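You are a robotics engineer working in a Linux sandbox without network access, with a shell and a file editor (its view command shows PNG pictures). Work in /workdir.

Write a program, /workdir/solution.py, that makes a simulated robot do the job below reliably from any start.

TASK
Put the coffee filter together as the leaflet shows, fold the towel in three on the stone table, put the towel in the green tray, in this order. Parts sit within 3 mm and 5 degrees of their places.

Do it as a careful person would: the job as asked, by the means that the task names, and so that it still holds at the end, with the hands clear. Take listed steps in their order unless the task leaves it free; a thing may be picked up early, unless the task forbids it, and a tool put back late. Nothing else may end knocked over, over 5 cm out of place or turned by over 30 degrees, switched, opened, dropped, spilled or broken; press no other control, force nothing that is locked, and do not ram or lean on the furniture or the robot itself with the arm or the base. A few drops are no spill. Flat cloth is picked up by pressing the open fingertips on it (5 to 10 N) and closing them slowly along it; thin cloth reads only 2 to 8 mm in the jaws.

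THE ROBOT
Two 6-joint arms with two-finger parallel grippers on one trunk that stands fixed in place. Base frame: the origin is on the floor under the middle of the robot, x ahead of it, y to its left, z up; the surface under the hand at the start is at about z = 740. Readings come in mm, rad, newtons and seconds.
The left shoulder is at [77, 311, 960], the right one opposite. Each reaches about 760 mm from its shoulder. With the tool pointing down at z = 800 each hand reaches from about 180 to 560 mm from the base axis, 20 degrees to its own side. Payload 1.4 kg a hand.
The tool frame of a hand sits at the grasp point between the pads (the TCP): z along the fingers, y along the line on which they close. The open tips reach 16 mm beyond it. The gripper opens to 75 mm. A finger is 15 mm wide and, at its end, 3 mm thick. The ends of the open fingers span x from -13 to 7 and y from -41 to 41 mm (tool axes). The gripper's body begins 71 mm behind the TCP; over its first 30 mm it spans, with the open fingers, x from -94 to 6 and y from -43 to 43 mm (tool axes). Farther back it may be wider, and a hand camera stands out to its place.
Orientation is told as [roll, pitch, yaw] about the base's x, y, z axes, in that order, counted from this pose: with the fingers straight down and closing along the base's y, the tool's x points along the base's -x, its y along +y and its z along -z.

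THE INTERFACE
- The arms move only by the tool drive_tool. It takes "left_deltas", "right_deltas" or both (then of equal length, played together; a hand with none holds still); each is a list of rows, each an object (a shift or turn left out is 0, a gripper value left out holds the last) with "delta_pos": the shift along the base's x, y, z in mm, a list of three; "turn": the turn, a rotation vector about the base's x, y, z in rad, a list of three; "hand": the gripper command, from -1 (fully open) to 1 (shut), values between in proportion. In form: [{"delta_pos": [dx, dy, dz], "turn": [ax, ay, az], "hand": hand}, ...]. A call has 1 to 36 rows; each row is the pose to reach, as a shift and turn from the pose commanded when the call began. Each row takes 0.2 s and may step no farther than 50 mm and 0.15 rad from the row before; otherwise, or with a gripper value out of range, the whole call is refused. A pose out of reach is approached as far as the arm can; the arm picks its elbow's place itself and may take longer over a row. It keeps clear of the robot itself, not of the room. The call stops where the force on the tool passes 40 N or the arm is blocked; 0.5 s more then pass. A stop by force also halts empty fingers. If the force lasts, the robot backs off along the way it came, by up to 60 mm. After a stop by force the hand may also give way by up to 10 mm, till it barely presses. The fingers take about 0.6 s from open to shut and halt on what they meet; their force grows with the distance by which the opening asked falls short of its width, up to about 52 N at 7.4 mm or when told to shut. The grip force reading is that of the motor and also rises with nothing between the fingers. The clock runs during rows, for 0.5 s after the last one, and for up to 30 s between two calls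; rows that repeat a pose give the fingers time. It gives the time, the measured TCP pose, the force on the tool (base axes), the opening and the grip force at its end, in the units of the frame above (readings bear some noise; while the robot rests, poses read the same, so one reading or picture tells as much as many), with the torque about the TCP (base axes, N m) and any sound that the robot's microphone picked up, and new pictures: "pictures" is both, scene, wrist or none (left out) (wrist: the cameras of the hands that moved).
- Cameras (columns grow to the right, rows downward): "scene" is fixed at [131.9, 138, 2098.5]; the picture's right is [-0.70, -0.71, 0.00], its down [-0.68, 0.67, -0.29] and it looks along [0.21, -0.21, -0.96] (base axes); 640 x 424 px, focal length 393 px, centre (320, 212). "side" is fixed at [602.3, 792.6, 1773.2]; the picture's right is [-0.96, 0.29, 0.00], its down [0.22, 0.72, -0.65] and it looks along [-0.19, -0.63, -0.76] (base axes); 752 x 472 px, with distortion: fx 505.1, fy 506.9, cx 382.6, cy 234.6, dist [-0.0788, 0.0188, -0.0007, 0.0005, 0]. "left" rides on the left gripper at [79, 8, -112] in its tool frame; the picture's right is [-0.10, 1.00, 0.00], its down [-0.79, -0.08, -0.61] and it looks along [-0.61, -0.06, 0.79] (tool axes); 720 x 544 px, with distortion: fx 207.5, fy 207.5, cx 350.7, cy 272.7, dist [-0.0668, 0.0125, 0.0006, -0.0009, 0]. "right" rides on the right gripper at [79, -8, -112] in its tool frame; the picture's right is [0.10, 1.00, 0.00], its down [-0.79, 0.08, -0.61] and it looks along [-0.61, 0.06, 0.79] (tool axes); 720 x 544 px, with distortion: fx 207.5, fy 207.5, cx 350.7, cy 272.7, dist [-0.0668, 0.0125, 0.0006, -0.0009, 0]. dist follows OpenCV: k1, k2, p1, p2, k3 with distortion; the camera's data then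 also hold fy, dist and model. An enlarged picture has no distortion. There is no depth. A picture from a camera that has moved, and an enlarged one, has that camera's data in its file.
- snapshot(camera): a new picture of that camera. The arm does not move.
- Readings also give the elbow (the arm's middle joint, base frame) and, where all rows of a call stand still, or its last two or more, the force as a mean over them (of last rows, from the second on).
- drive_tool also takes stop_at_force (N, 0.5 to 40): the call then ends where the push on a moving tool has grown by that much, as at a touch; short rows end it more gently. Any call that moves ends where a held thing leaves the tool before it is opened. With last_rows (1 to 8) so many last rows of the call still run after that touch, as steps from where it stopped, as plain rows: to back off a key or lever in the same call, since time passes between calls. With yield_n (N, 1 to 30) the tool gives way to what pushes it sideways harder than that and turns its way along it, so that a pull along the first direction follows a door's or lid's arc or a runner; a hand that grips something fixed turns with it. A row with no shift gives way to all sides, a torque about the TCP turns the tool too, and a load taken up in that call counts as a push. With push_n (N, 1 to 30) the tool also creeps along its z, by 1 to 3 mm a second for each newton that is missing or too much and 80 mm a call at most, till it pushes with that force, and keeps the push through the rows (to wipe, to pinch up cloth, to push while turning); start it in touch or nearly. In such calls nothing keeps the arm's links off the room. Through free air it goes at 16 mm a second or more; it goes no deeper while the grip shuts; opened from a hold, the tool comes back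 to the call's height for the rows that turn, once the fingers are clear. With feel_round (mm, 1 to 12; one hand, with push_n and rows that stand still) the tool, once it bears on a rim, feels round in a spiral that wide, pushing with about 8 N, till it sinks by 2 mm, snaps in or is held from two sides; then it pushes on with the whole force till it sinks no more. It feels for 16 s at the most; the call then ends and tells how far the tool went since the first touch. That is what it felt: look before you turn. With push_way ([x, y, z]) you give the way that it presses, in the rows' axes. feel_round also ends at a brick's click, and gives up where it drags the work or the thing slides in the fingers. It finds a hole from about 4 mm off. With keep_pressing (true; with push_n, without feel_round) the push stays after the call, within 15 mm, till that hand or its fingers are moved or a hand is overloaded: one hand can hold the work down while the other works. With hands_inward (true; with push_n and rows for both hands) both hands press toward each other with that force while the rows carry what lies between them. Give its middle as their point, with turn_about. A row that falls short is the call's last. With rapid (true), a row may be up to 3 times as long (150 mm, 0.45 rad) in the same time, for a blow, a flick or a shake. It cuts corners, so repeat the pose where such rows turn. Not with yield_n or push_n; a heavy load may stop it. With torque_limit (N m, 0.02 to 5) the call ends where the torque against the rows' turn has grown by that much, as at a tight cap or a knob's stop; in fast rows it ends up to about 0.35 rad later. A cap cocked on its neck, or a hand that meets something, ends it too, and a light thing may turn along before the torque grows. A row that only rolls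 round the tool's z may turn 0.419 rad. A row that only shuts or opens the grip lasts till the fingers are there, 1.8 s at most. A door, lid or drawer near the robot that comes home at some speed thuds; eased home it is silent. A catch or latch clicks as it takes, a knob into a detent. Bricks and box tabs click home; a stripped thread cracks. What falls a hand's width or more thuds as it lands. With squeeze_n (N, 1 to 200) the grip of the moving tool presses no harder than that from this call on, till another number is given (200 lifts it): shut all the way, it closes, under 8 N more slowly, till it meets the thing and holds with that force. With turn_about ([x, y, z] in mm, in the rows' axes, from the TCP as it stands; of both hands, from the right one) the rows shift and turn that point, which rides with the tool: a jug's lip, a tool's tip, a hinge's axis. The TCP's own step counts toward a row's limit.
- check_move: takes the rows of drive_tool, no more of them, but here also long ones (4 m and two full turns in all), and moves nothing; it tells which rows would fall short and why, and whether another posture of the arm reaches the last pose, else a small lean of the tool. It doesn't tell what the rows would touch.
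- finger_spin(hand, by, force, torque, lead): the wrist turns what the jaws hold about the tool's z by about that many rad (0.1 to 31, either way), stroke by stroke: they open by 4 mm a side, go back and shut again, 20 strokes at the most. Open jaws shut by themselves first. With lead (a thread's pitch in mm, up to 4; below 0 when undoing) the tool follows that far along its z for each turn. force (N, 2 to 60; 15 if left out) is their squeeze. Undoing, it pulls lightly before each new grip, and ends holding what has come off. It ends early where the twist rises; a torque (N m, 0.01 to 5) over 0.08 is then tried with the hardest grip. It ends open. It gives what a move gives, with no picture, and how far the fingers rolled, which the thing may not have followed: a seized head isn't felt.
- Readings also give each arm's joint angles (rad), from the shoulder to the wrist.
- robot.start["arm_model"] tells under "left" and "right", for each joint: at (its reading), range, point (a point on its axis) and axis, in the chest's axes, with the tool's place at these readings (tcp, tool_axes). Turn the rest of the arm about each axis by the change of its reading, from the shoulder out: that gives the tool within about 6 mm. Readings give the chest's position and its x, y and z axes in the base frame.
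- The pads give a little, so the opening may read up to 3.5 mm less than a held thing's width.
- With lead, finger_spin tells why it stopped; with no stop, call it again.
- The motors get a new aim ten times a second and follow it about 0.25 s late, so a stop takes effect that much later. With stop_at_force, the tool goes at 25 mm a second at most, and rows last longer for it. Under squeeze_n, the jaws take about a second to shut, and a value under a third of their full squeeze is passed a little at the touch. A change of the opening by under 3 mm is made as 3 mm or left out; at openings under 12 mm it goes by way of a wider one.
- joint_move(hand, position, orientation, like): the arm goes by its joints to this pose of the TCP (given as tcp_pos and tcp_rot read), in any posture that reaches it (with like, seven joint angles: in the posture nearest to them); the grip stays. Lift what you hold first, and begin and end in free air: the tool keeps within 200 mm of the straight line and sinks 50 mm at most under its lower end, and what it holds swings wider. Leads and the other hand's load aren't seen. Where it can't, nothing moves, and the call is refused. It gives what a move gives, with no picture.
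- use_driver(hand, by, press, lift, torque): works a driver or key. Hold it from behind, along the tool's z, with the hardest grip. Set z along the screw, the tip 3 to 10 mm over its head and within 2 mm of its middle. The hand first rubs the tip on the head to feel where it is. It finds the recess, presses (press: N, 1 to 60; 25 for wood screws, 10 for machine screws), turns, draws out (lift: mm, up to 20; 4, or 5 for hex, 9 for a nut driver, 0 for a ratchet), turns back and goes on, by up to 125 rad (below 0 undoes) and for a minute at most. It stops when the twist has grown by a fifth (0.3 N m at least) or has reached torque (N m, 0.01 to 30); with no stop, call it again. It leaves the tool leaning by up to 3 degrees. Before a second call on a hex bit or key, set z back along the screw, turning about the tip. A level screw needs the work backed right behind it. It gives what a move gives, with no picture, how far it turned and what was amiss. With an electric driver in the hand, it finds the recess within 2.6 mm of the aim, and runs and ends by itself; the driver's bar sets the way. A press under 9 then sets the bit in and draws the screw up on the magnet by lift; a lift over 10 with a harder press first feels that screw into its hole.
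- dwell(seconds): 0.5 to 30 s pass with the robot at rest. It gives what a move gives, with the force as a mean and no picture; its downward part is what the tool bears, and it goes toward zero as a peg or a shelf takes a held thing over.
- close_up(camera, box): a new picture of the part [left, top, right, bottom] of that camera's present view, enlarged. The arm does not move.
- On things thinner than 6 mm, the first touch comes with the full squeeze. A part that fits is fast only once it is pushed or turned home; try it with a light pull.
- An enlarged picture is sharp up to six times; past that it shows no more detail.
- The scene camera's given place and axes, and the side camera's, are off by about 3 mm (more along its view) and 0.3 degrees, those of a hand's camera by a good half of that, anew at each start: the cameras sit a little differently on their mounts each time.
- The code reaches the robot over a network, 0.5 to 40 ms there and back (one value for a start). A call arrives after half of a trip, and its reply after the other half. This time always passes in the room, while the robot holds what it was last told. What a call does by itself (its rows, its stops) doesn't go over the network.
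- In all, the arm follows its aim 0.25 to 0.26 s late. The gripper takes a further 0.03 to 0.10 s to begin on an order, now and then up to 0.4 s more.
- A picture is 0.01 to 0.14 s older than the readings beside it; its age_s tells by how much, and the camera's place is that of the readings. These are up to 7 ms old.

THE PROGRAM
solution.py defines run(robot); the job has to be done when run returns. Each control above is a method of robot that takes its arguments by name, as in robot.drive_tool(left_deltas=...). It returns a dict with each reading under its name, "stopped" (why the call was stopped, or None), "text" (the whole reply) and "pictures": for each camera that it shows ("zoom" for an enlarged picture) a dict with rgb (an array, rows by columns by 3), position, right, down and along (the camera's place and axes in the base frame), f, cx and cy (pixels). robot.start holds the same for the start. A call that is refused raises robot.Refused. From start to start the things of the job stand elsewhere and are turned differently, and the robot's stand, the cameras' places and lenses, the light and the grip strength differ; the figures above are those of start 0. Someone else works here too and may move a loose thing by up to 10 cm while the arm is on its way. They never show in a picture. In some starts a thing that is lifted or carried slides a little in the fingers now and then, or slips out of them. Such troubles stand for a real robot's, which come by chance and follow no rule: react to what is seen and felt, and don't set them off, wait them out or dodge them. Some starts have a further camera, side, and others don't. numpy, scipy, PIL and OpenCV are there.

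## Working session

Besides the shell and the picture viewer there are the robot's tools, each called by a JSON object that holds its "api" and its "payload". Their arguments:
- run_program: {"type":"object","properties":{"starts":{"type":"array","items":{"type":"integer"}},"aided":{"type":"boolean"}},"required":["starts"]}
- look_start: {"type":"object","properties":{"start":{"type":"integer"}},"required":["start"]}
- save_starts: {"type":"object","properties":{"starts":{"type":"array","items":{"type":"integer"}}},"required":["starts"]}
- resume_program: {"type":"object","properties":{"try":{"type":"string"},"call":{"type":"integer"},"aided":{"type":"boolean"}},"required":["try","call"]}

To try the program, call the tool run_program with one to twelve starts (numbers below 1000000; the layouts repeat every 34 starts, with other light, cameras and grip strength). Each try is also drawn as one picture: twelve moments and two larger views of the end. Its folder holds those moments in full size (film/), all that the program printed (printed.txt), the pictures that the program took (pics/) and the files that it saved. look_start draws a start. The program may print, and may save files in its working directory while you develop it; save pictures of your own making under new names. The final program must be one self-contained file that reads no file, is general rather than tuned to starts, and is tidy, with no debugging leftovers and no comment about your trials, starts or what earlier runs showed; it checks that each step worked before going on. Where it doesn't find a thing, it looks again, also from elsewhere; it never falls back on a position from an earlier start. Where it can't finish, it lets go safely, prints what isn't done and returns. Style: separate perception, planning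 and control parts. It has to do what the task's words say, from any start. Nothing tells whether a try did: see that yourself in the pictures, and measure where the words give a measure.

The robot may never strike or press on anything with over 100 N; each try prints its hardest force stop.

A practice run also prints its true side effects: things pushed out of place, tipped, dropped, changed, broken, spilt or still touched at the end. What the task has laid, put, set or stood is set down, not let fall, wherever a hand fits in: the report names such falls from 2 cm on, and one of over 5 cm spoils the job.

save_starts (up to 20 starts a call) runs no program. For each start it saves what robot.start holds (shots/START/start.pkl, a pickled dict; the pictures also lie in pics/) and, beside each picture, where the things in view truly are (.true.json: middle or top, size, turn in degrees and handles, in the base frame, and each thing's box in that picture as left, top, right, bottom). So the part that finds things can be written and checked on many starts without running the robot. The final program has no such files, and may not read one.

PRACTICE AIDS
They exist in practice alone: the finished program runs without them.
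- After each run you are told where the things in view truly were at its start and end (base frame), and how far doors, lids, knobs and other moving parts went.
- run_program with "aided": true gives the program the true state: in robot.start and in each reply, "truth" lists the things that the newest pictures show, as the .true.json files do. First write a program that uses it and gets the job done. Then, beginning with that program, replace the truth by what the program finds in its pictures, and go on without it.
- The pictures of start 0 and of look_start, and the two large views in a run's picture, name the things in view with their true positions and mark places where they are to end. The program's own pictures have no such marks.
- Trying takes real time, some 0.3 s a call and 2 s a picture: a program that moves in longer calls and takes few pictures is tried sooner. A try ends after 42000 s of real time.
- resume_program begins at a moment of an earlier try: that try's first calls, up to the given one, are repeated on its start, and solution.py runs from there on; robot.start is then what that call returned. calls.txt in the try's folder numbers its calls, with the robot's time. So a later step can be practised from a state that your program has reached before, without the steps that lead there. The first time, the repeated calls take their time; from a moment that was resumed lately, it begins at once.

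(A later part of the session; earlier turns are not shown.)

```bash
cd /workdir/src; cat l_filter_job.py
```

```text
# ======================================================================== the job: the filter

def best_worth(row):
    return max(map(by_worth, row.values()), default=-np.inf)


def best_part(row):
    return max(row.values(), key=by_worth)[1]


class FilterJob:
    """Stack the chamber on the cup, lower the plunger into it and put the lid on."""

    ORDER = (CUP, CHAMBER, PLUNGER, LID)
    TOPS = (None, CUP, CHAMBER, CHAMBER, LID)
    COCKED = 0.11

    def __init__(self, bench):
        self.bench, self.rig = bench, bench.rig
        self.planner = FilterPlanner(bench.room, self.rig.arms)
        self.arm = self.planner.arm
        self.side = self.arm.side
        self.loose, self.cup, self.built, self.sitings, self.carried = {}, None, 0, 0, None

    def run(self):
        troubles = 0
        for _ in range(20):
            try:
                if not self.loose:
                    self.survey()
                if self.built < 4 and not self.advance():
                    self.loose = {}
            except Failure:
                self.put_down()
                self.loose, troubles = {}, troubles + 1
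                if troubles > 2:
                    raise
            if self.built == 4:
                self.bench.posts = [self.top().post()]
                return
        raise Failure(f"the {self.ORDER[self.built].name} does not go into its place")

    def confirm(self):
        """See that the stack still stands whole, and put its lid back if that has come off."""
        self.planner.room = self.bench.room
        self.cup.centre[:2] += np.subtract(self.bench.posts[0], self.top().post())[:2]
        top = self.top()
        if not any(self.in_place(LID, self.look_at(top, 9.0)) for _ in self.viewpoints(top.centre, 3)):
            self.loose, self.built = {}, 3
            self.run()

    def advance(self):
        """Bring the next part to its place, or nearer to it; tells whether all is still known."""
        planner = self.planner
        part = next((part for part in self.loose.values() if part.lies), self.loose.get(self.ORDER[self.built]))
        if part is None:
            return False
        if part.lies:
            return self.stand_up(part)
        others = self.others(part.kind)
        if part.kind is CUP:
            fit_to_build = planner.can_build(part, others)
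            limit = np.inf if not fit_to_build else -1 if self.sitings > 1 else planner.drawback(part) - 25
            move = self.relocation(part, lambda cup: planner.drawback(cup) < limit and planner.can_build(cup, others))
            if move or not fit_to_build:
                moved = self.relocate(part, move)
                self.sitings += moved
                return moved
            self.book(part)
            return True
        goal = seated(part.kind, self.cup)
        attitudes = self.grasp(part, goal)
        if attitudes is None:
            return self.relocate(part, self.relocation(part, lambda spot: len(planner.grasps(spot, goal, others)) > 8))
        return self.add(part, *attitudes)

    # ---- what stands where

    def top(self):
        return seated(self.TOPS[self.built], self.cup)

    def others(self, kind):
        return [part for part in self.loose.values() if part.kind is not kind] + ([self.top()] if self.built else [])

    def safe_z(self):
        return max([part.post()[3] for part in self.others(None)] + [BOARD_Z + CHAMBER.height + 8]) + 22

    def restack(self, top):
        """Take the place of the whole stack from that of its top part."""
        self.cup = Part(CUP, top.point(CUP.level - top.kind.seat), top.axis)

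    def book(self, top):
        self.loose.pop(self.ORDER[self.built], None)
        self.built += 1
        self.restack(top)

    def look(self, middle, radius):
        return Sight(self.rig.close_up(self.side, around(middle, radius)), self.bench.table_colours[self.side])

    def look_at(self, part, reach):
        return self.look(part.centre, part.kind.radius + reach + 12).track(part, reach, 4.0, 0.1)

    def viewpoints(self, point, count):
        """Take the hand to one place after another from which it sees a point."""
        for route in itertools.islice(self.planner.look_routes(point, self.safe_z() + 25, self.others(None)), count):
            if self.rig.play(route.paths({self.side: FULL_OPENING})):
                yield

    def sightings(self):
        """Rays to round steel faces: from the scene camera, from the hand at several places, and farther afield."""
        board, table, colours = self.planner.board, self.bench.table, self.bench.table_colours
        self.bench.park()
        scene = Sight(self.rig.close_up("scene", around(at(board.middle, BOARD_Z), 250)), colours["scene"])
        yield scene.view.position, scene.discs(board.middle, 280, table)
        for along in (-110, 0, 110):
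            for _ in self.viewpoints(at(board.point(along, 0), BOARD_Z + 70), 1):
                sight = Sight(self.rig.picture(self.side), colours[self.side])
                yield sight.view.position, sight.discs(board.middle, 280, table)
        self.bench.park()
        scene = Sight(self.rig.picture("scene"), colours["scene"])
        yield scene.view.position, scene.discs(table.middle, 560, table)

    def identify(self, eye, ray, roles):
        """For each role (a kind and the height of its foot), the worth and the fit of the round face on a ray."""
        guesses = [Part(kind, eye + ray * (BOARD_Z - 2 + foot + kind.level - eye[2]) / ray[2]) for kind, foot in roles]
        middle = np.mean([guess.centre for guess in guesses], axis=0)
        rows = []
        for _ in self.viewpoints(middle, 3):
            sight = self.look(middle, 80)
            fits = sight.track_as(guesses)
            rows.append({role: (self.planner.likeness(part, role[1]), part) for role, part in zip(roles, fits)})
            if best_worth(rows[-1]) > 0.6 or len(rows) > 1 and max(part.seen for part in fits) < 0.15:
                break
        return max(rows, key=best_worth, default={})

    def identify_fallen(self, eye, ray, roles):
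        """The same for a tube that lies on its side, and for the lid on its back."""
        middle, row = eye + ray * (BOARD_Z + 35 - eye[2]) / ray[2], {role: (-1.0, None) for role in roles}
        sights, ground = [self.look(middle, 80) for _ in self.viewpoints(middle, 5)], self.planner.ground(middle)
        for kind, foot in roles:
            if len(sights) > 2 and not foot and kind is not PLUNGER:
                part = upturned_lid(sights, middle, ground) if kind is LID else lying_tube(kind, sights, middle, ground)
                row[kind, foot] = part.seen - (0.08 if kind is LID else 0.32), part
        return row

    def roles(self, built):
        """What is to be seen when so many parts are in place: the loose ones and the top of the stack."""
        top = [(self.TOPS[built], self.TOPS[built].seat)] if built else []
        return [(kind, 0.0) for kind in self.ORDER[built:]] + top

    def survey(self):
        """Find the loose parts and the stack, on which the next part may have come to lie, or which may be down."""
        states = [self.built, self.built + 1, 0] if self.built > 1 else [0, 2] if self.built else [0]
        roles, rows = list(dict.fromkeys(role for built in states for role in self.roles(built))), []
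        for eye, rays in self.sightings():
            for identify, doubt in ((self.identify, 0.3), (self.identify_fallen, 0.6)):
                for ray in rays:
                    known = [row for row in rows if best_part(row).shines_on(eye, ray)]
                    if all(best_worth(row) < doubt and not best_part(row).lies for row in known):
                        found = identify(eye, ray, roles)
                        if best_worth(found) > 0.3:
                            rows = [row for row in rows if not any(row is other for other in known)] + [found]
                        if self.adopt(states[0], rows):
                            return
                if any(self.adopt(built, rows) for built in states[1:]):
                    return
        raise Failure("a part of the filter is not to be found")

    def adopt(self, built, rows):
        """Take it that so many parts are in place, if the faces found bear that out."""
        roles = self.roles(built)
        choices = [[row[role] for row, role in zip(order, roles)] for order in itertools.permutations(rows, len(roles))]
        best = max(choices, key=lambda choice: sum(map(by_worth, choice)), default=None)
        if best is None or min(map(by_worth, best)) < 0.2:
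            return False
        parts = [part for _, part in best]
        cocked = built and parts[-1].kind is CHAMBER and parts[-1].tilt > self.COCKED
        if built > self.built and not cocked and not self.shows(self.ORDER[built - 1], parts[-1]):
            return False
        if cocked or built > self.built and not self.sits_right(parts[-1]):
            self.built = self.ORDER.index(parts[-1].kind)
            self.loose, self.cup = {part.kind: part for part in parts}, self.planner.standing(CUP, parts[-1].point(0))
            return True
        self.loose, self.built = {part.kind: part for part in parts[:4 - built]}, built
        if built:
            self.restack(parts[-1])
        return True

    def sits_right(self, top):
        """Whether the top of the stack is level and at its height."""
        ground = max(self.planner.ground(top.centre), self.cup.point(0)[2])
        slant = min(top.tilt, max(norm(top.axis - self.cup.axis), top.tilt - 0.05))
        return top.seen >= 0.5 and slant <= 0.06 and top.point(-top.kind.seat)[2] <= ground + 5

    def shows(self, kind, top):
        """Whether the knob of the lid or the plunger, if that was added last, is seen at the top of the stack."""
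        if kind is LID:
            places = itertools.chain([None], self.viewpoints(top.centre, 2))
            return any(self.look(top.centre, 45).knob_contrast(top) > 0.15 for _ in places)
        plunger = Part(PLUNGER, top.point(PLUNGER.seat + PLUNGER.level - CHAMBER.seat), top.axis)
        sights = (self.look(top.centre, 45) for _ in self.viewpoints(top.centre, 2))
        return kind in TUBES or any(sight.shows_knob(plunger) for sight in sights)

    def in_place(self, kind, top):
        return self.sits_right(top) and self.shows(kind, top)

    # ---- handling

    def pad(self):
        position, axes = self.arm.pose
        return position + axes @ PAD

    def placed(self, held):
        position, axes = self.arm.pose
        return held.moved(axes, position)

    def gripped(self, part):
        position, axes = self.arm.pose
        return part.moved(axes.T, -axes.T @ position)

    def holding(self, kind):
        return abs(self.arm.opening - kind.grip_width + 1.5) < 4

    def travel(self, position, axes, hanging, opening=None):
        """Go over all parts to a pose, with something that hangs this far below the TCP."""
        z = self.safe_z() + hanging
        start, first_axes = self.arm.aim
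        poses = [(at(start, max(z, start[2])), first_axes), (at(position, max(z, position[2])), axes, opening),
                 (position, axes)]
        return self.rig.play({self.side: through(self.arm.aim, poses)})

    def grip(self, part, approach):
        """Come in from this offset, shut the fingers on a part and lift it; gives it in the tool's frame."""
        rig, side, grip = self.rig, self.side, part.point(part.kind.grip_level)
        rig.nudge(side, PAD, grip + approach, 1.5)
        rig.shift(side, grip - self.pad(), stop_at_force=12.0)
        rig.nudge(side, PAD, grip, 1.2, 3)
        held, self.carried = self.gripped(part), part.kind
        rig.stand({side: [0.0]}, squeeze_n=20.0)
        rig.stand({side: [0.0] * 2}, squeeze_n=45.0)
        rig.shift(side, 20 * unit(approach))
        return held

    def pick(self, part, axes):
        """Take a part and lift it; gives it in the tool's frame, or None."""
        kind, rig, side = part.kind, self.rig, self.side
        self.travel(part.point(kind.height + 22) - axes @ PAD, axes, 20, jaw_width(kind))
        found = self.look_at(part, 9.0)
        if found.seen < 0.5:
            rig.shift(side, (self.safe_z() + 25 - self.pad()[2]) * UP)
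            fits = (self.look_at(part, 9.0) for _ in self.viewpoints(part.centre, 2))
            found = next((other for other in fits if other.seen >= 0.5), None)
            if found is None:
                return None
            self.travel(found.point(kind.height + 22) - axes @ PAD, axes, 20, jaw_width(kind))
        held = self.in_hand(self.grip(found, (kind.height + 22 - kind.grip_level) * found.axis), 5.0)
        if held is None or not is_firm(held):
            self.put_down()
            return None
        return held

    def in_hand(self, held, reach, sight=None):
        """The held part anew in the tool's frame, or None if the hand has lost it."""
        if not self.holding(held.kind):
            return None
        sight, bore = sight or self.look(self.placed(held).centre, 50), held.kind in TUBES
        found = sight.track(self.placed(held), reach, reach, reach / 30, bore=bore)
        if found.seen < 0.5:
            fits = [sight.track(self.placed(guess), 5.0, 5.0, 0.15, bore=bore) for guess in slips(held)]
            found = max([found] + [part for part in fits if part.seen > 0.5], key=lambda part: part.seen)
        return self.gripped(found) if found.seen > 0.35 else held

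    def release(self, kind):
        """Open the fingers and draw them up, clear of all parts."""
        self.rig.stand({self.side: [20.0 if kind is PLUNGER else jaw_width(kind)] * 2})
        self.carried = None
        self.rig.shift(self.side, max(self.safe_z() + 12 - self.pad()[2], kind.height - kind.grip_level + 25) * UP)

    def put_down(self):
        """Lower what the hand still holds till it stands on something, and let go."""
        if self.carried:
            if self.holding(self.carried):
                self.rig.shift(self.side, (TABLE_Z + self.carried.grip_level - self.pad()[2]) * UP, stop_at_force=10.0)
            self.release(self.carried)

    def set_down(self, held, axes, goal):
        """Stand the held part on a free spot; tells whether it stands there."""
        if norm(goal.centre - self.placed(held).centre) > 70:
            self.travel(goal.point(32) - axes @ held.point(0), axes, held.kind.grip_level + 12)
            held = self.in_hand(held, 4.0) or held
        if self.holding(held.kind):
            axes = turn_onto(axes @ held.axis, UP) @ axes if axes[2, 2] < -0.65 else axes
            self.rig.move(self.side, goal.point(14) - axes @ held.point(0), axes, step=15.0)
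            self.rig.nudge(self.side, held.point(0), goal.point(10), 2.0)
            self.rig.shift(self.side, -13 * UP, stop_at_force=10.0)
        self.release(held.kind)
        self.loose[held.kind] = self.look_at(goal, 8.0)
        return self.loose[held.kind].seen > 0.5

    def grasp(self, part, goal):
        """The best attitudes for taking a part to its goal that the robot itself finds free, or None."""
        for take, give in self.planner.grasps(part, goal, self.others(part.kind))[:30]:
            grip = part.point(part.kind.grip_level - 3) - take @ PAD
            if self.rig.is_clear({self.side: [(at(grip, SAFE_Z), take, None), (grip, take, None)]}):
                return take, give
        return None

    def relocation(self, part, suits):
        """The first spot that suits a part, with the attitudes that take it there, or None."""
        spots = filter(suits, self.planner.spots(part, self.others(part.kind)))
        for spot in itertools.islice(spots, 0, 40, 4):
            attitudes = self.grasp(part, spot)
            if attitudes:
                return spot, *attitudes
        return None

    def relocate(self, part, move):
        """Take a part to a spot or, with no such move, make room round it; tells whether all is still known."""
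        neighbours = sorted((other for other in self.loose.values() if other is not part and not other.lies),
                            key=lambda other: norm(other.centre - part.centre))
        taken, place = part, part.post()[:2]
        while move is None:
            if not neighbours or norm(neighbours[0].centre[:2] - place) > 130:
                return self.push_free(part)
            taken = neighbours.pop(0)
            move = self.relocation(taken, lambda spot: norm(spot.centre[:2] - place) > 135)
        spot, take, give = move
        held = self.pick(taken, take)
        return held is not None and self.set_down(held, give, spot)

    def push_free(self, part):
        """Push a part that the hand has no room to take into the open. It then has to be found anew."""
        rig, side, z = self.rig, self.side, self.safe_z() + 25
        for axes, first, last in self.planner.pushes(part, self.others(part.kind)):
            poses = [(point - axes @ PAD, axes) for point in (at(first, z), first, last)]
            if rig.is_clear({side: through(self.arm.aim, poses, 80.0)}):
                self.travel(at(first, z) - axes @ PAD, axes, 20, jaw_width(PLUNGER))
                for point in (first + 45 * UP, first, last):
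                    if rig.shift(side, point - self.pad(), stop_at_force=14.0):
                        rig.nudge(side, PAD, point, 2.0, 2)
                rig.shift(side, 8 * unit(first - last))
                rig.shift(side, (z - self.pad()[2]) * UP)
                return False
        raise Failure("the hand has no room to take a part of the filter")

    def stand_up(self, part):
        """Set a fallen part on its foot, or lay it where that can be done. It then has to be found anew."""
        kind, z = part.kind, self.safe_z() + 50
        grip = part.point(kind.grip_level)
        for take, give, goal in self.planner.rightings(part, self.others(kind))[:30]:
            poses = [(at(point, level) - axes @ PAD, axes) for point, level, axes in (
                (grip, z, take), (grip, grip[2], take), (grip, z, take), (goal, z, give), (goal, goal[2], give))]
            if self.rig.is_clear({self.side: through(self.arm.aim, poses, 80.0)}):
                break
        else:
            return self.relocate(part, None)
        self.travel(grip + 45 * UP - take @ PAD, take, 50, FULL_OPENING)
        self.grip(part, 45 * UP)
        if self.holding(kind):
            self.travel(goal + 20 * UP - give @ PAD, give, 50)
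            self.rig.nudge(self.side, PAD, goal + 14 * UP, 2.0)
            self.rig.shift(self.side, -22 * UP, stop_at_force=10.0)
        self.release(kind)
        return False

    def hover(self, held, axes, under, offset):
        """Bring the held part's foot to this offset from the stack's rim, and fit both anew.

        None stands for a part that is lost from the hand or from sight.
        """
        far = offset[2] > 15
        leeway = (9.0, 2.0, 0.01, 1.4) if far else (2.5, 0.7, 0.01, 1.1) if offset[2] > 0 else (3.0, 2.0, 0.03, 2.2)
        self.rig.move(self.side, under.centre + offset - axes @ held.point(0), axes, step=15.0)
        for _ in range(3):
            self.rig.nudge(self.side, held.point(0), under.centre + offset, 2.5 if far else 0.9)
            if not self.holding(held.kind):
                return None, under
            rise = max(offset[2] + held.kind.level, 0) / 2
            sight = self.look(under.centre + rise * UP, 44 + rise / 2)
            if far or held.kind is CHAMBER:
                held = self.in_hand(held, 4.0, sight)
            under = sight.track(under, *leeway)
            if under.seen < 0.4 or far and under.tilt > self.COCKED or not is_firm(held):
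                return held, None
            if far or norm((self.placed(held).point(0) - under.centre - offset)[:2]) < 1.0:
                break
        return held, under

    def slip_on(self, held, axes, under):
        """Lean the chamber or the lid, dip its low edge into the rim, sweep that to the wall and lower it."""
        out, up = unit(at(-axes[:2, 0], 0)), under.axis
        held, under = self.hover(held, rotation(0.09 * np.cross(UP, out)) @ axes, under, 6 * up - 4.5 * out)
        if held is not None and under is not None:
            for depth, ahead, tries in ((0.3, -4.5, 2), (1.0, 2.5, 4), (5.5, 2.5, 2)):
                self.rig.nudge(self.side, held.point(0), under.centre - depth * up + ahead * out, 1.3, tries)
            held = self.in_hand(held, 3.0)
        return held, under

    def lower_into(self, held, axes, under):
        """Lower the plunger down the middle of the chamber till it is just over the floor."""
        held, under = self.hover(held, axes, under, 5 * under.axis)
        if held is not None and under is not None:
            floor = (PLUNGER.seat - CHAMBER.seat - CHAMBER.height) * under.axis
            self.rig.nudge(self.side, held.point(0), under.centre - 7 * under.axis, 1.5, 2)
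            for depth in (0.5, 0.85, 0.85):
                way = under.centre + depth * floor - self.placed(held).point(0)
                if way[2] < -3:
                    self.rig.shift(self.side, way, stop_at_force=12.0)
            if (self.placed(held).point(0) - under.centre - floor)[2] < 15:
                held, found = self.hover(held, self.arm.aim[1], under, floor + 4 * under.axis)
                under = found or under
        return held, under

    def add(self, part, take, give):
        """Take a loose part and seat it on the stack; tells whether all is still known."""
        kind, held, under = part.kind, self.pick(part, take), self.top()
        if held is None:
            return False
        del self.loose[kind]
        self.travel(under.centre + 28 * UP - give @ held.point(0), give, kind.grip_level + 12)
        for misses in range(5):
            held, under = self.hover(held, turn_onto(give @ held.axis, under.axis) @ give, under, 28 * UP)
            if held is None or under is None:
                break
            self.restack(under)
            if self.built == 1 and misses and not self.planner.stands_firm(self.cup):
                break
            insert = self.lower_into if kind is PLUNGER else self.slip_on
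            held, under = insert(held, turn_onto(give @ held.axis, under.axis) @ give, under)
            if held is None or under is None:
                break
            self.restack(under)
            error = self.placed(held).point(0) - seated(kind, self.cup).point(0)
            ahead = error[:2] @ unit(-give[:2, 0])
            if error[2] < 8 if kind is PLUNGER else error[2] < 4.5 + misses / 2 and ahead > -1:
                return self.leave(kind)
            self.rig.shift(self.side, (under.centre[2] + 20 - self.placed(held).point(0)[2]) * UP)
        spots = self.planner.spots(part, self.others(kind))
        if self.holding(kind) and spots:
            self.rig.shift(self.side, 25 * UP)
            self.set_down(held, take, spots[0])
        self.put_down()
        return False

    def leave(self, kind):
        """Let go of a part on the stack and see how it sits; one that sits badly counts as loose again."""
        self.release(kind)
        top = self.look_at(seated(self.TOPS[self.built + 1], self.cup), 9.0)
        if self.in_place(kind, top):
            self.book(top)
            return True
        self.loose[kind] = top
        return top.seen > 0.5 and kind is not PLUNGER
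```

View /workdir/runs/072_start288/film.png

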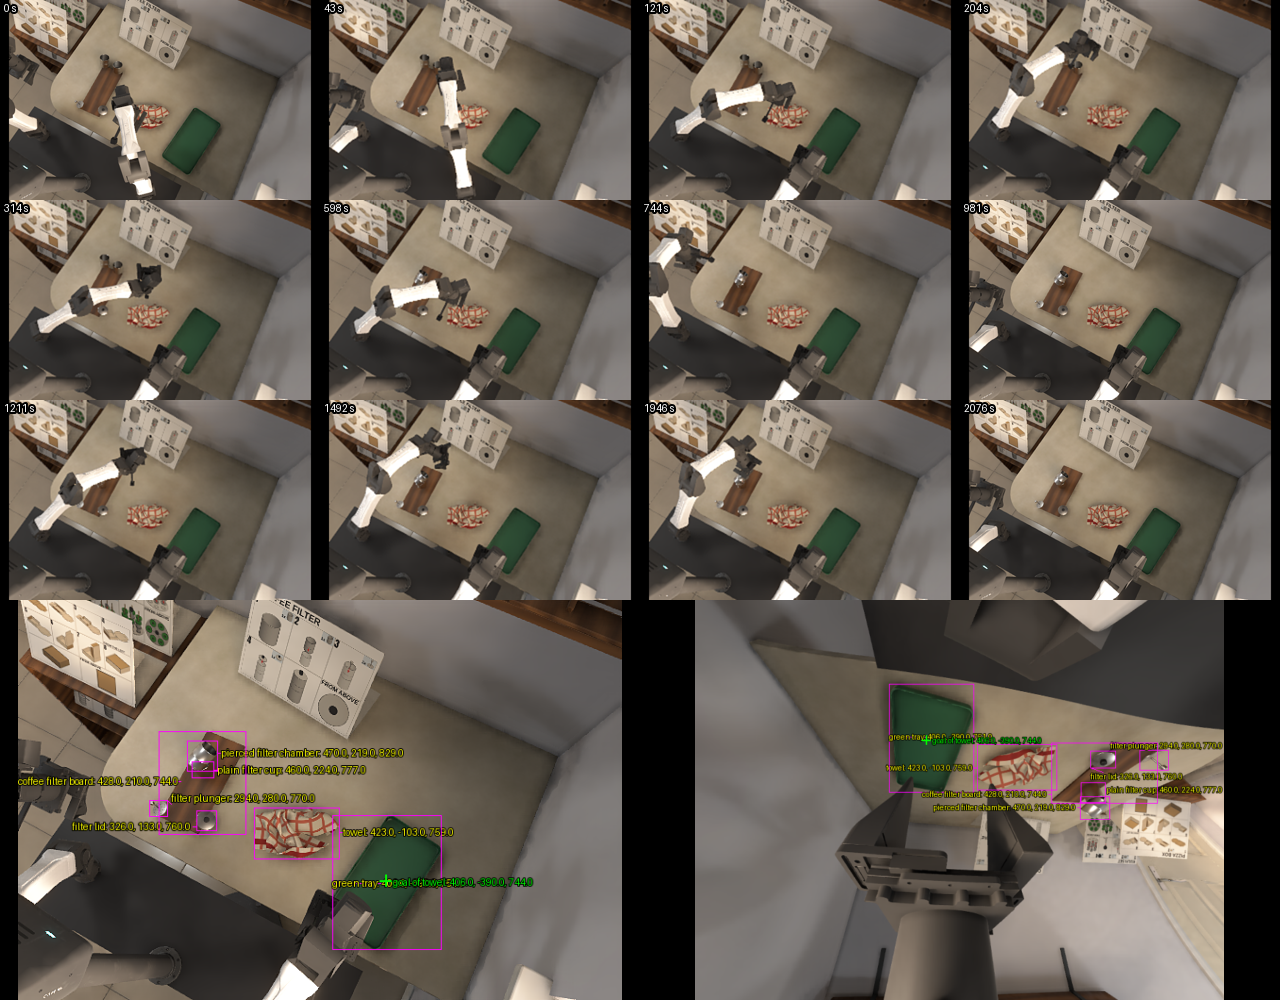

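```bash
cd /workdir/runs/072_start288; grep -vE '^#|^LYING' log.txt | cut -c1-150 | head -120
```

```text
CAL {'scene': (164, 0.37), 'right': (755, 0.68), 'left': (764, 0.49)} [ 1.4 -0.9  1.5 -2.1 -1.1  0.7] [-1.1  1.5 -1.4  4.9  2.3 -0.2]
CHECKPOINT cal 48
TRACK #54 plunger seen 0.54 moved [-9.8  7.7 26.8] tilt 21.3/16 err [  26.6 -141.    26.3]
TRACK #54 lid seen 0.82 moved [-1.7  0.8  1.4] tilt 18.6/19 err [4.4 3.4 0.1]
TRACK #57 cup seen 0.89 moved [ 4.8 -5.9 -0.5] tilt 16.2/16 err [ 8.3 -8.  -0.4]
TRACK #57 chamber seen 0.90 moved [  8.3  -2.  -10.5] tilt 16.3/20 err [  8.9 -97.   -9.1]
TRACK #60 plunger seen 0.87 moved [ 1.6  0.1 -3.9] tilt 15.2/16 err [ 9.2  2.3 -3.7]
TRACK #60 lid seen 0.34 moved [ 5.4  6.8 -8.1] tilt 8.3/19 err [-18.6 147.7  -9.2]
TRACK #63 cup seen 0.30 moved [-18.2  -6.3  23. ] tilt 10.6/16 err [-3.6 88.6 22.5]
TRACK #63 chamber seen 0.34 moved [-21.1  -0.6  22.8] tilt 5.2/20 err [-11.5  -0.4  23. ]
TRACK #69 cup seen 0.32 moved [-8.4  7.3 16.4] tilt 19.9/16 err [ 7.8 96.5 17.2]
TRACK #69 chamber seen 0.29 moved [-10.2  20.3  18.5] tilt 18.1/20 err [-2.9 12.7 20.2]
TRACK #264 cup seen 0.93 moved [-11.3   3.    7.2] tilt 20.6/16 err [ 9.7 80.3  8. ]
TRACK #264 chamber seen 0.94 moved [ 0.   4.3 -2.8] tilt 20.6/20 err [ 9.9 -8.8 -0.6]
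STEP survey []  built 0 ['cup', 'chamber', 'plunger', 'lid']
TRACK #268 cup seen 0.80 moved [ 0.1  2.6 -0.8] tilt 16.2/16 err [ 8.4 -5.2 -1.1]
TRACK #279 cup seen 0.00 moved [0. 0. 0.] tilt 16.7/17 err [10.9 -4.1 -0.8]
TRACK #279 cup seen 0.00 moved [0. 0. 0.] tilt 16.7/17 err [10.9 -4.1 -0.8]
TRACK #279 cup seen 0.00 moved [0. 0. 0.] tilt 6.0/17 err [12.8 -3.3 -0.9]
TRACK #279 cup seen 0.00 moved [0. 0. 0.] tilt 30.5/17 err [ 9.1 -4.8 -0.2]
TRACK #279 cup seen 0.00 moved [0. 0. 0.] tilt 14.3/17 err [14.6 -2.7 -0.5]
TRACK #279 cup seen 0.00 moved [0. 0. 0.] tilt 44.6/17 err [ 7.6 -5.5  0.9]
TRACK #279 cup seen 0.00 moved [0. 0. 0.] tilt 16.7/17 err [ 8.9 -4.1 -7.5]
TRACK #279 cup seen 0.00 moved [0. 0. 0.] tilt 6.0/17 err [12.4 -2.7 -7.9]
TRACK #279 cup seen 0.00 moved [0. 0. 0.] tilt 30.5/17 err [ 5.7 -5.5 -6.2]
TRACK #279 cup seen 0.00 moved [0. 0. 0.] tilt 14.3/17 err [15.9 -1.4 -7.3]
TRACK #279 cup seen 0.00 moved [0. 0. 0.] tilt 44.6/17 err [ 2.8 -6.8 -4.1]
TRACK #279 cup seen 0.00 moved [0. 0. 0.] tilt 16.7/17 err [  6.9  -4.1 -14.2]
TRACK #279 cup seen 0.00 moved [0. 0. 0.] tilt 6.0/17 err [ 12.   -2.1 -14.8]
TRACK #279 cup seen 0.00 moved [0. 0. 0.] tilt 30.5/17 err [  2.2  -6.1 -12.2]
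TRACK #279 cup seen 0.08 moved [-1.7 -5.8 -3.4] tilt 27.5/17 err [ 22.   -4.7 -15.1]
TRACK #279 cup seen 0.00 moved [0. 0. 0.] tilt 44.6/17 err [-1.9 -8.  -9.1]
TRACK #279 cup seen 0.00 moved [0. 0. 0.] tilt 16.7/17 err [  4.9  -4.1 -20.9]
TRACK #279 cup seen 0.00 moved [0. 0. 0.] tilt 6.0/17 err [ 11.6  -1.5 -21.8]
TRACK #279 cup seen 0.00 moved [0. 0. 0.] tilt 30.5/17 err [ -1.3  -6.8 -18.3]
TRACK #279 cup seen 0.00 moved [0. 0. 0.] tilt 14.3/17 err [ 18.3   1.  -20.9]
TRACK #279 cup seen 0.00 moved [0. 0. 0.] tilt 44.6/17 err [ -6.7  -9.3 -14.1]
FIRM cup -1.0 seen 0.80
TRACK #282 cup seen 0.00 moved [0. 0. 0.] tilt 0.6/1 err [ 6.9 -0.5 -3.1]
TRACK #282 cup seen 0.00 moved [0. 0. 0.] tilt 0.6/1 err [ 6.9 -0.5 -3.1]
TRACK #282 cup seen 0.00 moved [0. 0. 0.] tilt 14.1/1 err [ 8.8 -0.2 -2.6]
TRACK #282 cup seen 0.00 moved [0. 0. 0.] tilt 14.6/1 err [ 4.9 -0.9 -3. ]
TRACK #282 cup seen 0.00 moved [0. 0. 0.] tilt 28.4/1 err [10.6  0.1 -1.7]
TRACK #282 cup seen 0.00 moved [0. 0. 0.] tilt 28.9/1 err [ 3.  -1.2 -2.4]
TRACK #282 cup seen 0.00 moved [0. 0. 0.] tilt 0.6/1 err [  6.8  -0.5 -10.1]
TRACK #282 cup seen 0.00 moved [0. 0. 0.] tilt 14.1/1 err [10.5  0.2 -9.4]
TRACK #282 cup seen 0.00 moved [0. 0. 0.] tilt 14.6/1 err [ 3.1 -1.1 -9.7]
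TRACK #282 cup seen 0.00 moved [0. 0. 0.] tilt 28.4/1 err [13.9  0.7 -7.9]
TRACK #282 cup seen 0.00 moved [0. 0. 0.] tilt 28.9/1 err [-0.4 -1.7 -8.5]
TRACK #282 cup seen 0.00 moved [0. 0. 0.] tilt 0.6/1 err [  6.8  -0.4 -17.1]
TRACK #282 cup seen 0.00 moved [0. 0. 0.] tilt 14.1/1 err [ 12.1   0.5 -16.2]
TRACK #282 cup seen 0.00 moved [0. 0. 0.] tilt 14.6/1 err [  1.4  -1.3 -16.5]
TRACK #282 cup seen 0.09 moved [-2.  -0.3  2.4] tilt 27.4/1 err [ 14.8   0.3 -11.9]
TRACK #282 cup seen 0.00 moved [0. 0. 0.] tilt 28.9/1 err [ -3.7  -2.2 -14.7]
TRACK #282 cup seen 0.00 moved [0. 0. 0.] tilt 0.6/1 err [  6.7  -0.3 -24.1]
TRACK #282 cup seen 0.00 moved [0. 0. 0.] tilt 14.1/1 err [ 13.8   0.9 -23. ]
TRACK #282 cup seen 0.00 moved [0. 0. 0.] tilt 14.6/1 err [ -0.4  -1.6 -23.3]
TRACK #282 cup seen 0.00 moved [0. 0. 0.] tilt 28.4/1 err [ 20.4   2.  -20.2]
TRACK #282 cup seen 0.00 moved [0. 0. 0.] tilt 28.9/1 err [ -7.1  -2.7 -20.8]
TRACK #289 cup seen 0.87 moved [-0.9 -0.6 -3. ] tilt 0.6/0 err [ 5.3  0.  -3. ]
STEP relocate ['cup'] True built 0 ['cup', 'chamber', 'plunger', 'lid']
TRACK #293 chamber seen 0.86 moved [ 1.4  1.2 -0.5] tilt 20.4/20 err [11.4 -7.6 -1.1]
TRACK #302 chamber seen 0.00 moved [0. 0. 0.] tilt 20.8/14 err [ 9.1 -3.9 19.7]
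TRACK #302 chamber seen 0.00 moved [0. 0. 0.] tilt 20.8/14 err [ 9.1 -3.9 19.7]
TRACK #302 chamber seen 0.00 moved [0. 0. 0.] tilt 6.9/14 err [12.1 -4.2 19. ]
TRACK #302 chamber seen 0.00 moved [0. 0. 0.] tilt 35.0/14 err [ 6.2 -3.6 21.2]
TRACK #302 chamber seen 0.28 moved [-10.8   0.6   3.6] tilt 3.3/14 err [ 1.4 -3.  22.3]
TRACK #302 chamber seen 0.00 moved [0. 0. 0.] tilt 49.3/14 err [ 3.9 -3.3 23.3]
TRACK #302 chamber seen 0.00 moved [0. 0. 0.] tilt 20.8/14 err [ 6.6 -4.1 13.2]
TRACK #302 chamber seen 0.00 moved [0. 0. 0.] tilt 6.9/14 err [11.3 -4.5 12. ]
TRACK #302 chamber seen 0.00 moved [0. 0. 0.] tilt 35.0/14 err [ 2.2 -3.6 15.5]
TRACK #302 chamber seen 0.30 moved [-8.6  0.8  6.8] tilt 0.8/14 err [ 3.1 -2.5 18.5]
TRACK #302 chamber seen 0.00 moved [0. 0. 0.] tilt 49.3/14 err [-1.4 -3.1 18.8]
TRACK #302 chamber seen 0.84 moved [ 3.7 -2.6 -7.3] tilt 15.7/14 err [10.7 -6.1 -1.6]
TRACK #302 chamber seen 0.84 moved [ 5.5 -2.8 -7.7] tilt 15.7/14 err [10.7 -6.2 -1.6]
TRACK #302 chamber seen 0.04 moved [ 4.7 -3.7 -3.2] tilt 35.3/14 err [ 2.8 -7.3  6.6]
TRACK #302 chamber seen 0.18 moved [ 2.6 -1.6 -6.7] tilt 8.2/14 err [10.7 -6.5 -1.5]
TRACK #302 chamber seen 0.53 moved [ 0.2 -2.  -8. ] tilt 55.7/14 err [-8.6 -2.8  9.2]
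TRACK #302 chamber seen 0.84 moved [ 6.2 -2.5 -0.7] tilt 15.7/14 err [10.7 -6.2 -1.6]
TRACK #302 chamber seen 0.24 moved [-9.1  2.9  6.6] tilt 10.9/14 err [-1.3 -3.6  5.1]
TRACK #302 chamber seen 0.77 moved [ 6.1 -2.4 -0.7] tilt 15.9/14 err [10.5 -6.1 -1.6]
TRACK #302 chamber seen 0.23 moved [-9.8  2.7  6.7] tilt 9.9/14 err [-1.5 -3.5  5. ]
TRACK #302 chamber seen 0.89 moved [ 4.5 -2.3 -2.9] tilt 55.9/14 err [-9.7 -2.5  9.8]
FIRM chamber 17.5 seen 0.89
STEP add ['chamber'] False built 1 ['chamber', 'plunger', 'lid']
TRACK #311 plunger seen 0.83 moved [-19.   10.8  44.1] tilt 18.5/16 err [  20.  -137.2   43.9]
TRACK #311 lid seen 0.83 moved [-1.8  1.3  1.2] tilt 18.5/19 err [ 4.4  4.  -0.1]
TRACK #314 cup seen 0.98 moved [-0.4  0.6 -0.3] tilt 0.5/0 err [ 8.1 -2.9 -2.3]
TRACK #314 chamber seen 0.98 moved [  2.1   4.8 -10.2] tilt 0.5/13 err [-122.   -50.9   -8.2]
TRACK #317 cup seen 0.29 moved [-14.9  -4.5  19.5] tilt 19.4/0 err [132.9  44.5  19.1]
TRACK #317 chamber seen 0.29 moved [-17.9   0.1  19.1] tilt 11.0/13 err [-7.  -3.5 21.7]
TRACK #320 cup seen 0.89 moved [ 11.9 -10.4   6.6] tilt 13.3/0 err [143.9  41.2   5.4]
TRACK #320 chamber seen 0.88 moved [15.5 -5.8 -3.5] tilt 13.3/13 err [12.7 -6.8 -0.6]
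TRACK #320 chamber seen 0.29 moved [ 3.1  5.5 -6.5] tilt 23.6/13 err [-21.1 -11.1  49.3]
TRACK #323 plunger seen 0.87 moved [ 1.5 -0.3 -4.5] tilt 15.1/16 err [ 9.1  1.9 -4.3]
TRACK #323 lid seen 0.47 moved [ 20.    1.5 -42.3] tilt 11.0/19 err [ -4.2 143.6 -43.4]
STEP survey []  built 0 ['cup', 'chamber', 'plunger', 'lid']
TRACK #327 chamber seen 0.92 moved [-0.9  1.5  0. ] tilt 13.8/13 err [11.6 -5.5 -0.4]
TRACK #338 chamber seen 0.62 moved [-0.7 -0.8 -1. ] tilt 15.0/14 err [11.4 -6.6 -1.9]
FIRM chamber 1.7 seen 0.62
TRACK #344 chamber seen 0.70 moved [-0.2 -0.4 -0.1] tilt 1.4/2 err [ 6.1 -1.3 -4.8]
TRACK #344 cup seen 0.37 moved [-1.9  1.6 -1.5] tilt 0.2/0 err [ 6.3 -1.1 -3.8]
TRACK #348 chamber seen 0.74 moved [ 0.5  0.4 -0.1] tilt 14.7/13 err [ 9.3 -5.3 -1.9]
TRACK #359 chamber seen 0.93 moved [ 0.   0.4 -2.4] tilt 0.7/0 err [ 7.4 -4.7 -2.4]
STEP add ['chamber'] False built 1 ['plunger', 'lid', 'chamber']
TRACK #365 plunger seen 0.86 moved [-19.2   9.9  45.5] tilt 18.5/16 err [  20.1 -138.1   45.4]
TRACK #365 lid seen 0.84 moved [-1.8  1.   1.3] tilt 18.6/19 err [4.3 3.7 0. ]
TRACK #368 cup seen 0.99 moved [ 1.1 -0.2  0.2] tilt 0.5/0 err [ 7.6 -3.7 -1.8]
TRACK #368 chamber seen 0.99 moved [ 3.6  4.  -9.7] tilt 0.5/0 err [-78.5 -35.7 -11.7]
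TRACK #371 plunger seen 0.83 moved [ 1.8  1.3 -4.5] tilt 15.0/16 err [ 9.3  1.4 -4.3]
TRACK #371 lid seen 0.80 moved [ 29.3   0.4 -59.5] tilt 15.1/19 err [  4.6 140.9 -60.7]
TRACK #374 cup seen 0.97 moved [-0.3 -2.4 11. ] tilt 0.6/0 err [96.7 27.5  9. ]
TRACK #374 chamber seen 0.97 moved [3.  2.  0.9] tilt 0.6/0 err [10.7 -4.6 -1.1]
STEP survey []  built 0 ['cup', 'chamber', 'plunger', 'lid']
TRACK #378 chamber seen 0.99 moved [-0.9 -1.6  0. ] tilt 0.7/0 err [ 9.7 -6.  -1. ]
TRACK #393 chamber seen 0.93 moved [-1.6 -0.3 -0.1] tilt 2.1/1 err [ 9.5 -6.  -0.4]
FIRM chamber 0.9 seen 0.93
STEP add ['chamber'] False built 1 ['plunger', 'lid']
TRACK #406 plunger seen 0.84 moved [-19.5  11.2  45.7] tilt 18.4/16 err [  19.7 -136.8   45.5]
TRACK #406 lid seen 0.83 moved [-1.8  1.3  1.1] tilt 18.6/19 err [ 4.3  4.  -0.1]
```

```bash
cd /workdir/src; cat dd_parts.py; cat ../dev/fl.py
```

```text
# ======================================================================== perception: the filter's parts

class Kind:
    """A part's measures, from its foot: its round top face, its grip and its seat above the cup's foot."""

    def __init__(self, name, radius, level, height, grip_width, grip_level, seat):
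        self.name, self.radius, self.level, self.height = name, radius, level, height
        self.grip_width, self.grip_level, self.seat = grip_width, grip_level, seat


CUP = Kind("cup", 27.25, 58.0, 58.0, 56.0, 38.0, 0.0)
CHAMBER = Kind("chamber", 27.25, 68.0, 68.0, 56.0, 48.0, 51.0)
PLUNGER = Kind("plunger", 22.35, 3.0, 50.0, 13.0, 46.0, 58.0)
LID = Kind("lid", 27.25, 8.0, 26.0, 16.0, 21.0, 112.0)
LID_BY_RIM = Kind("lid", 27.25, 8.0, 26.0, 56.0, 7.0, 112.0)
TUBES, BORE = (CUP, CHAMBER), 25.7


class Part:
    """A part in its place: the middle of its round top face, and its axis."""

    def __init__(self, kind, centre, axis=UP, seen=0.0):
        self.kind, self.centre, self.axis, self.seen = kind, np.array(centre, float), unit(axis), seen

    @property
    def tilt(self):
        return float(np.arccos(np.clip(self.axis[2], -1, 1)))

    @property
    def lies(self):
        return self.tilt > 1.0

    @property
    def lowest(self):
        return self.point(0)[2] - 24 * np.sin(self.tilt)

    def point(self, level):
        return self.centre + (level - self.kind.level) * self.axis

    def spokes(self, eye, angles):
        """Directions square to the axis, at these angles from the one that faces an eye."""
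        aside = unit(np.cross(self.axis, eye - self.centre))
        return np.multiply.outer(np.cos(angles), np.cross(aside, self.axis)) + np.multiply.outer(np.sin(angles), aside)

    def moved(self, turn, shift):
        return Part(self.kind, turn @ self.centre + shift, turn @ self.axis, self.seen)

    def post(self):
        """An upright cylinder round the part: x, y, radius and top."""
        kind, slant = self.kind, np.sin(self.tilt)
        radius = np.hypot(kind.radius, kind.height / 2) if self.lies else kind.radius + slant * kind.height / 2
        x, y, z = self.point(kind.height / 2)
        return x, y, radius, z + abs(self.axis[2]) * kind.height / 2 + slant * kind.radius

    def shines_on(self, eye, ray):
        """Whether its round top face, or its flank if it lies, is what shows on a ray."""
        middle = self.point(self.kind.height / 2) if self.lies else self.centre
        return norm(np.cross(middle - eye, ray)) < (32 if self.lies else 22)


class Sight:
    """A picture of steel parts. Their tops mirror the bluish ceiling, and the tubes are dark inside."""

    def __init__(self, view, table):
        colours = Colours(view, table, 1.0)
        self.view = view
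        self.shine = np.clip((colours.blue - colours.red) / 0.15, -0.3, 1.5) * (1 - colours.tray)
        self.dark = -np.log(colours.relative.mean(axis=-1) + 0.03) / 2

    def shine_at(self, points):
        return np.clip(1.5 * sample(self.shine, self.view.project(points)), 0, 1)

    def shine_map(self, grid, z):
        return np.clip(1.5 * sample(self.shine, grid.pixels(self.view, z)), 0, 1)

    def discs(self, middle, half, table):
        """The rays from the camera to the round steel faces on the table round a place, the clearest first."""
        grid = Grid(middle, half, 2.0)
        shine, radii = self.shine_map(grid, BOARD_Z + 35), np.hypot(*np.mgrid[-19:20, -19:20]) * grid.step
        score = mean_under(shine, radii < 23) - 1.2 * mean_under(shine, (radii > 31) & (radii < 38))
        score, rays = cv2.GaussianBlur(score, (0, 0), 2) * (table.distance(grid.points() + 40 * table.along) < 0), []
        while score.max() > 0.2 and len(rays) < 7:
            cell = cv2.minMaxLoc(score)[3]
            rays.append(unit(at(grid.world(cell), BOARD_Z + 35) - self.view.position))
            cv2.circle(score, cell, 19, 0, -1)
        return rays

    def end_shine(self, tube):
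        """How much the end of a tube shines, or None if it is turned away."""
        if tube.axis @ unit(self.view.position - tube.centre) < 0.2:
            return None
        spokes = tube.spokes(self.view.position, np.arange(18) * np.pi / 9)[:, None] * np.arange(2, 17, 3)[:, None]
        return float(np.percentile(sample(self.shine, self.view.project(tube.centre + spokes)), 70))

    def shows_knob(self, plunger):
        """Whether the round edge of the plunger's knob shows against the smooth inside of the chamber."""
        spokes = at(heading(np.arange(24) * np.pi / 12), 0)[:, None] * np.arange(4.0, 7.6, 0.5)[:, None]
        rings = (plunger.point(PLUNGER.height) + at(shift, 0) + spokes
                 for shift in itertools.product(range(-5, 6), repeat=2))
        steps = (np.ptp(sample(self.dark, self.view.project(ring)), axis=1) for ring in rings)
        return any(np.percentile(step, 15) > 0.1 for step in steps)

    def knob_contrast(self, lid):
        """How much darker it is where the lid's black knob should be than on its face to either side."""
        spokes = lid.spokes(self.view.position, np.outer([1, -1], np.linspace(1.0, 2.5, 12)))
        knob, face = (sample(self.dark, self.view.project(ring))
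                      for ring in (lid.point(LID.height) + 4.5 * spokes, lid.centre + 21 * spokes))
        return float(knob.min() - np.percentile(face, 85))

    def track(self, guess, reach, depth, slant, arc=np.pi, bore=False):
        """A part fitted to the edge of its top face, or of its bore, on the arc that faces the camera.

        The guess may be off by reach sideways, depth along its axis and slant in tilt.
        """
        view, cue, radius = (self.view, self.dark, BORE) if bore else (self.view, self.shine, guess.kind.radius)
        x = first = np.r_[guess.centre, guess.axis[:2] / guess.axis[2]]
        angles = np.linspace(-arc, arc, 90, endpoint=False)

        def misfit(x):
            axis = unit([x[3], x[4], 1])
            hits = view.position + rays * ((x[:3] - view.position) @ axis / (rays @ axis))[:, None]
            return np.linalg.norm(hits - x[:3], axis=1) - radius

        for search in np.geomspace(reach, 1.2, 4):
            spokes = Part(guess.kind, x[:3], [x[3], x[4], 1]).spokes(view.position, angles)
            radii = radius + np.arange(-search - 1, search + 1, 0.1)
            pixels = view.project(x[:3] + spokes[:, None] * radii[:, None])
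            sums = np.cumsum(sample(cue, pixels), axis=1) / 10
            inner, outer = sums[:, 10:-10] - sums[:, :-20], sums[:, 20:] - sums[:, 10:-10]
            drop = (inner - outer) * soft((inner - 0.25) / 0.3)
            good = (drop.max(axis=1) > 0.22) & view.sees(x[:3] + radius * spokes, 8)
            if good.sum() < 12:
                return Part(guess.kind, guess.centre, guess.axis)
            rays = view.rays(pixels[good, drop.argmax(axis=1)[good] + 10])
            x = fit(misfit, x, first, [reach, reach, depth, slant, slant], search / 5, 4)
        return Part(guess.kind, x[:3], [x[3], x[4], 1], float(np.sum(abs(misfit(x)) < 0.35)) / len(angles))

    def track_as(self, guesses):
        """Fits of one round face from rough guesses of several kinds. The best also counts for kinds of its size."""
        fits = [self.track(guess, 11.0, 8.0, 0.25) for guess in guesses]
        best = max(fits, key=lambda part: part.seen)
        return [Part(part.kind, best.centre, best.axis, best.seen)
                if part.seen < 0.5 < best.seen and part.kind.radius == best.kind.radius else part for part in fits]


def lying_tube(kind, sights, middle, ground):
    """The tube on its side that best fits the shine of its flank in several pictures of a place.

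    Of its ends, the mouth shines too, while the foot mirrors the warm ground.
    """
    grid, offsets, fits = Grid(middle, 90, 2.0), Grid((0, 0), 56, 2.0).points(), []
    shine = np.mean([sight.shine_map(grid, ground + 1.5 * kind.radius) for sight in sights], axis=0)
    near = np.linalg.norm(grid.points() - middle[:2], axis=-1) < 35
    for angle in np.arange(0, np.pi, 0.04):
        gaps = Rect((0, 0), angle, kind.height, 38).distance(offsets)
        contrast = mean_under(shine, gaps < 0) - mean_under(shine, abs(gaps - 7.5) < 3.5)
        _, score, _, cell = cv2.minMaxLoc(contrast * near)
        fits.append((score, at(grid.world(cell), ground + kind.grip_width / 2), at(heading(angle), 0)))
    score, middle, axis = max(fits, key=by_worth)
    tubes = [Part(kind, middle + sense * kind.height / 2 * axis, sense * axis, score) for sense in (1, -1)]
    shines = [[sight.end_shine(tube) for sight in sights] for tube in tubes]
    return tubes[np.argmax([max((value for value in values if value is not None), default=-0.1) for values in shines])]


def upturned_lid(sights, middle, ground):
    """The lid, resting on its knob and its rim, that best fits the shine in several pictures of a place."""
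    slant, fits = 0.66, []
    places = at(Grid(middle, 36, 2.5).points().reshape(-1, 2), ground + LID.radius * np.sin(slant))
    for angle in np.arange(24) * np.pi / 12:
        axis = at(np.sin(slant) * heading(angle), -np.cos(slant))
        spokes = Part(LID, middle, axis).spokes(middle + UP, np.arange(20) * np.pi / 10)
        inner, outer = (np.mean([sight.shine_at(places[:, None] + radius * spokes) for sight in sights], axis=(0, 2))
                        for radius in (25, 31))
        fits.append(Part(LID_BY_RIM, places[np.argmax(inner - outer)], axis, np.max(inner - outer)))
    return max(fits, key=lambda part: part.seen)
TN={'cup':'plain filter cup','chamber':'pierced filter chamber','plunger':'filter plunger','lid':'filter lid'}
_track=Sight.track; FD={'ims':{},'J':None}
def track(self,guess,*a,**kw):
    p=_track(self,guess,*a,**kw); J=FD['J']; spy=J.rig.robot; n=spy.n; view=self.view
    if n not in FD['ims']: FD['ims']={n:np.clip(view.rgb*1.4,0,255).astype(np.uint8),'k':0}; FD['rec']=[]
    im=FD['ims'][n]; k=FD['ims']['k']; FD['ims']['k']+=1
    for q,col in ((guess,(255,255,0)),(p,(0,255,0) if p.seen>.3 else (255,0,0))):
        R=turn_onto(UP,q.axis)
        for u in view.project(q.centre+at(heading(np.arange(0,6.28,.2))*q.kind.radius,0)@R.T): cv2.circle(im,(int(u[0]),int(u[1])),2,col,-1)
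    cv2.putText(im,'%d #%d %s %.2f t%.1f'%(start_no(),n,p.kind.name,p.seen,np.degrees(p.tilt)),(5,58+28*k),0,.9,(255,255,255),2); cv2.imwrite('p_%03d.jpg'%n,im[...,::-1])
    t=spy.truth.get(TN[p.kind.name]); e=p.point(p.kind.height/2)-t['centre']-toff(J.bench) if t else None
    if p.seen>.25 or a[0]<10: print('TRACK #%d'%n,p.kind.name,'seen %.2f'%p.seen,'moved',p.centre-guess.centre,'tilt %.1f/%s'%(np.degrees(p.tilt),t and t['tilt']),'err',e)
    FD['rec'].append((guess,a,p))
    if FD.get('save'): pickle.dump((view,J.bench.table_colours[J.side],FD['rec'],dict(spy.truth),toff(J.bench),J.arm.pose),open('p_%03d.pkl'%n,'wb'))
    return p
Sight.track=track
def note(J,tag,x=0,side=False):
    T=J.rig.robot.truth
    if not T: return
    c=np.array(T[TN['cup']]['centre']); 
    if side: side_view(J.rig.robot,c+[0,0,60],70); cv2.imwrite('s_%03d.png'%J.rig.robot.n,J.rig.robot.last['pictures']['zoom']['rgb'][...,::-1])
    else: J.rig.robot.snapshot(camera=J.side)
    c=np.array(T[TN['cup']]['centre'])
    print('NOTE #%d'%J.rig.robot.n,tag,np.round(x,1),{n[:3]:((np.array(T[TN[n]]['centre'])-c).astype(int).tolist(),T[TN[n]]['tilt']) for n in TN if n!='cup' and TN[n] in T and norm((np.array(T[TN[n]]['centre'])-c)[:2])<30},'cup',c,T[TN['cup']]['tilt'])
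def logged(cls,name):
    f=getattr(cls,name)
    def g(s,*a,**k):
        r=f(s,*a,**k); print('STEP',name,[getattr(getattr(x,'kind',x),'name','') for x in a[:1]],r if isinstance(r,(bool,np.bool_)) else '','built',s.built,[k.name for k in s.loose]); return r
    setattr(cls,name,g)
for _n in ('survey','add','relocate','leave','in_place','stand_up','push_free'): logged(FilterJob,_n)
_knob=Sight.shows_knob
def shows_knob(self,p):
    r=_knob(self,p); n=FD['J'].rig.robot.n; pickle.dump((self.view,FD['J'].bench.table_colours[FD['J'].side],p),open('k_%03d.pkl'%n,'wb')); print('STEP knob',r); return r
Sight.shows_knob=shows_knob
_kc=Sight.knob_contrast
def knob_contrast(self,p):
    r=_kc(self,p); print('STEP lidknob %.2f'%r); return r
Sight.knob_contrast=knob_contrast
_firm=is_firm
def is_firm(h):
    print('FIRM',h.kind.name,'%.1f'%((PAD-h.point(h.kind.grip_level))@h.axis),'seen %.2f'%h.seen); return _firm(h)
for _n in ('slip_on','lower_into'):
    def _w(f,n=_n):
        def g(J,*a):
            h,u=f(J,*a)
            note(J,n,-99 if h is None or u is None else (J.placed(h).point(0)-u.point(h.kind.seat-u.kind.seat))); return h,u
        return g
    setattr(FilterJob,_n,_w(getattr(FilterJob,_n)))
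_lt=lying_tube
def lying_tube(kind,sights,middle,ground):
    p=_lt(kind,sights,middle,ground); J=FD['J']; t=J.rig.robot.truth.get(TN[kind.name]); n=J.rig.robot.n
    print('LYING #%d'%n,kind.name,len(sights),'seen %.2f'%p.seen,'at',p.point(kind.height/2),'axis',p.axis,'err',t and p.point(kind.height/2)-t['centre']-toff(J.bench),t and t['tilt'])
    pickle.dump(([s.view for s in sights],middle,ground,J.bench.table_colours[J.side],dict(J.rig.robot.truth),toff(J.bench)),open('ly_%03d.pkl'%n,'wb')); return p
_grip,_rel=FilterJob.grip,FilterJob.release
def snap(J,tag):
    side_view(J.rig.robot,J.pad(),110); im=J.rig.robot.last['pictures']['zoom']['rgb']; w=im.shape[1]; im=np.clip(cv2.resize(im[:,w//2-236:w//2+236],(441,441))*1.3,0,255).astype(np.uint8)
    cv2.putText(im,'%d #%d %s'%(start_no(),J.rig.robot.n,tag),(4,432),0,.8,(255,255,255),2); cv2.imwrite('top_%03d.png'%J.rig.robot.n,im[...,::-1])
def dev_grip(J,part,a):
    h=_grip(J,part,a)
    if part.lies: print('RIGHT take',np.round(angles_of(J.arm.aim[1]),2),'op',J.arm.opening); snap(J,'took')
    return h
def dev_rel(J,kind):
    up=sys._getframe(1).f_code.co_name=='stand_up'
    if up: print('RIGHT give',np.round(angles_of(J.arm.aim[1]),2),'op',J.arm.opening,J.rig.stopped); snap(J,'set')
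    _rel(J,kind)
    if up: J.rig.robot.snapshot(camera=J.side); print('RIGHT then',J.rig.robot.truth[TN[kind.name]]['tilt'])
FilterJob.grip,FilterJob.release=dev_grip,dev_rel
_ul=upturned_lid
def upturned_lid(sights,middle,ground):
    p=_ul(sights,middle,ground); J=FD['J']; t=J.rig.robot.truth.get(TN['lid']); n=J.rig.robot.n
    print('LYING #%d'%n,'lid',len(sights),'seen %.2f'%p.seen,'at',p.point(13),'axis',p.axis,'err',t and p.point(13)-t['centre']-toff(J.bench),t and t['tilt']); return p
```

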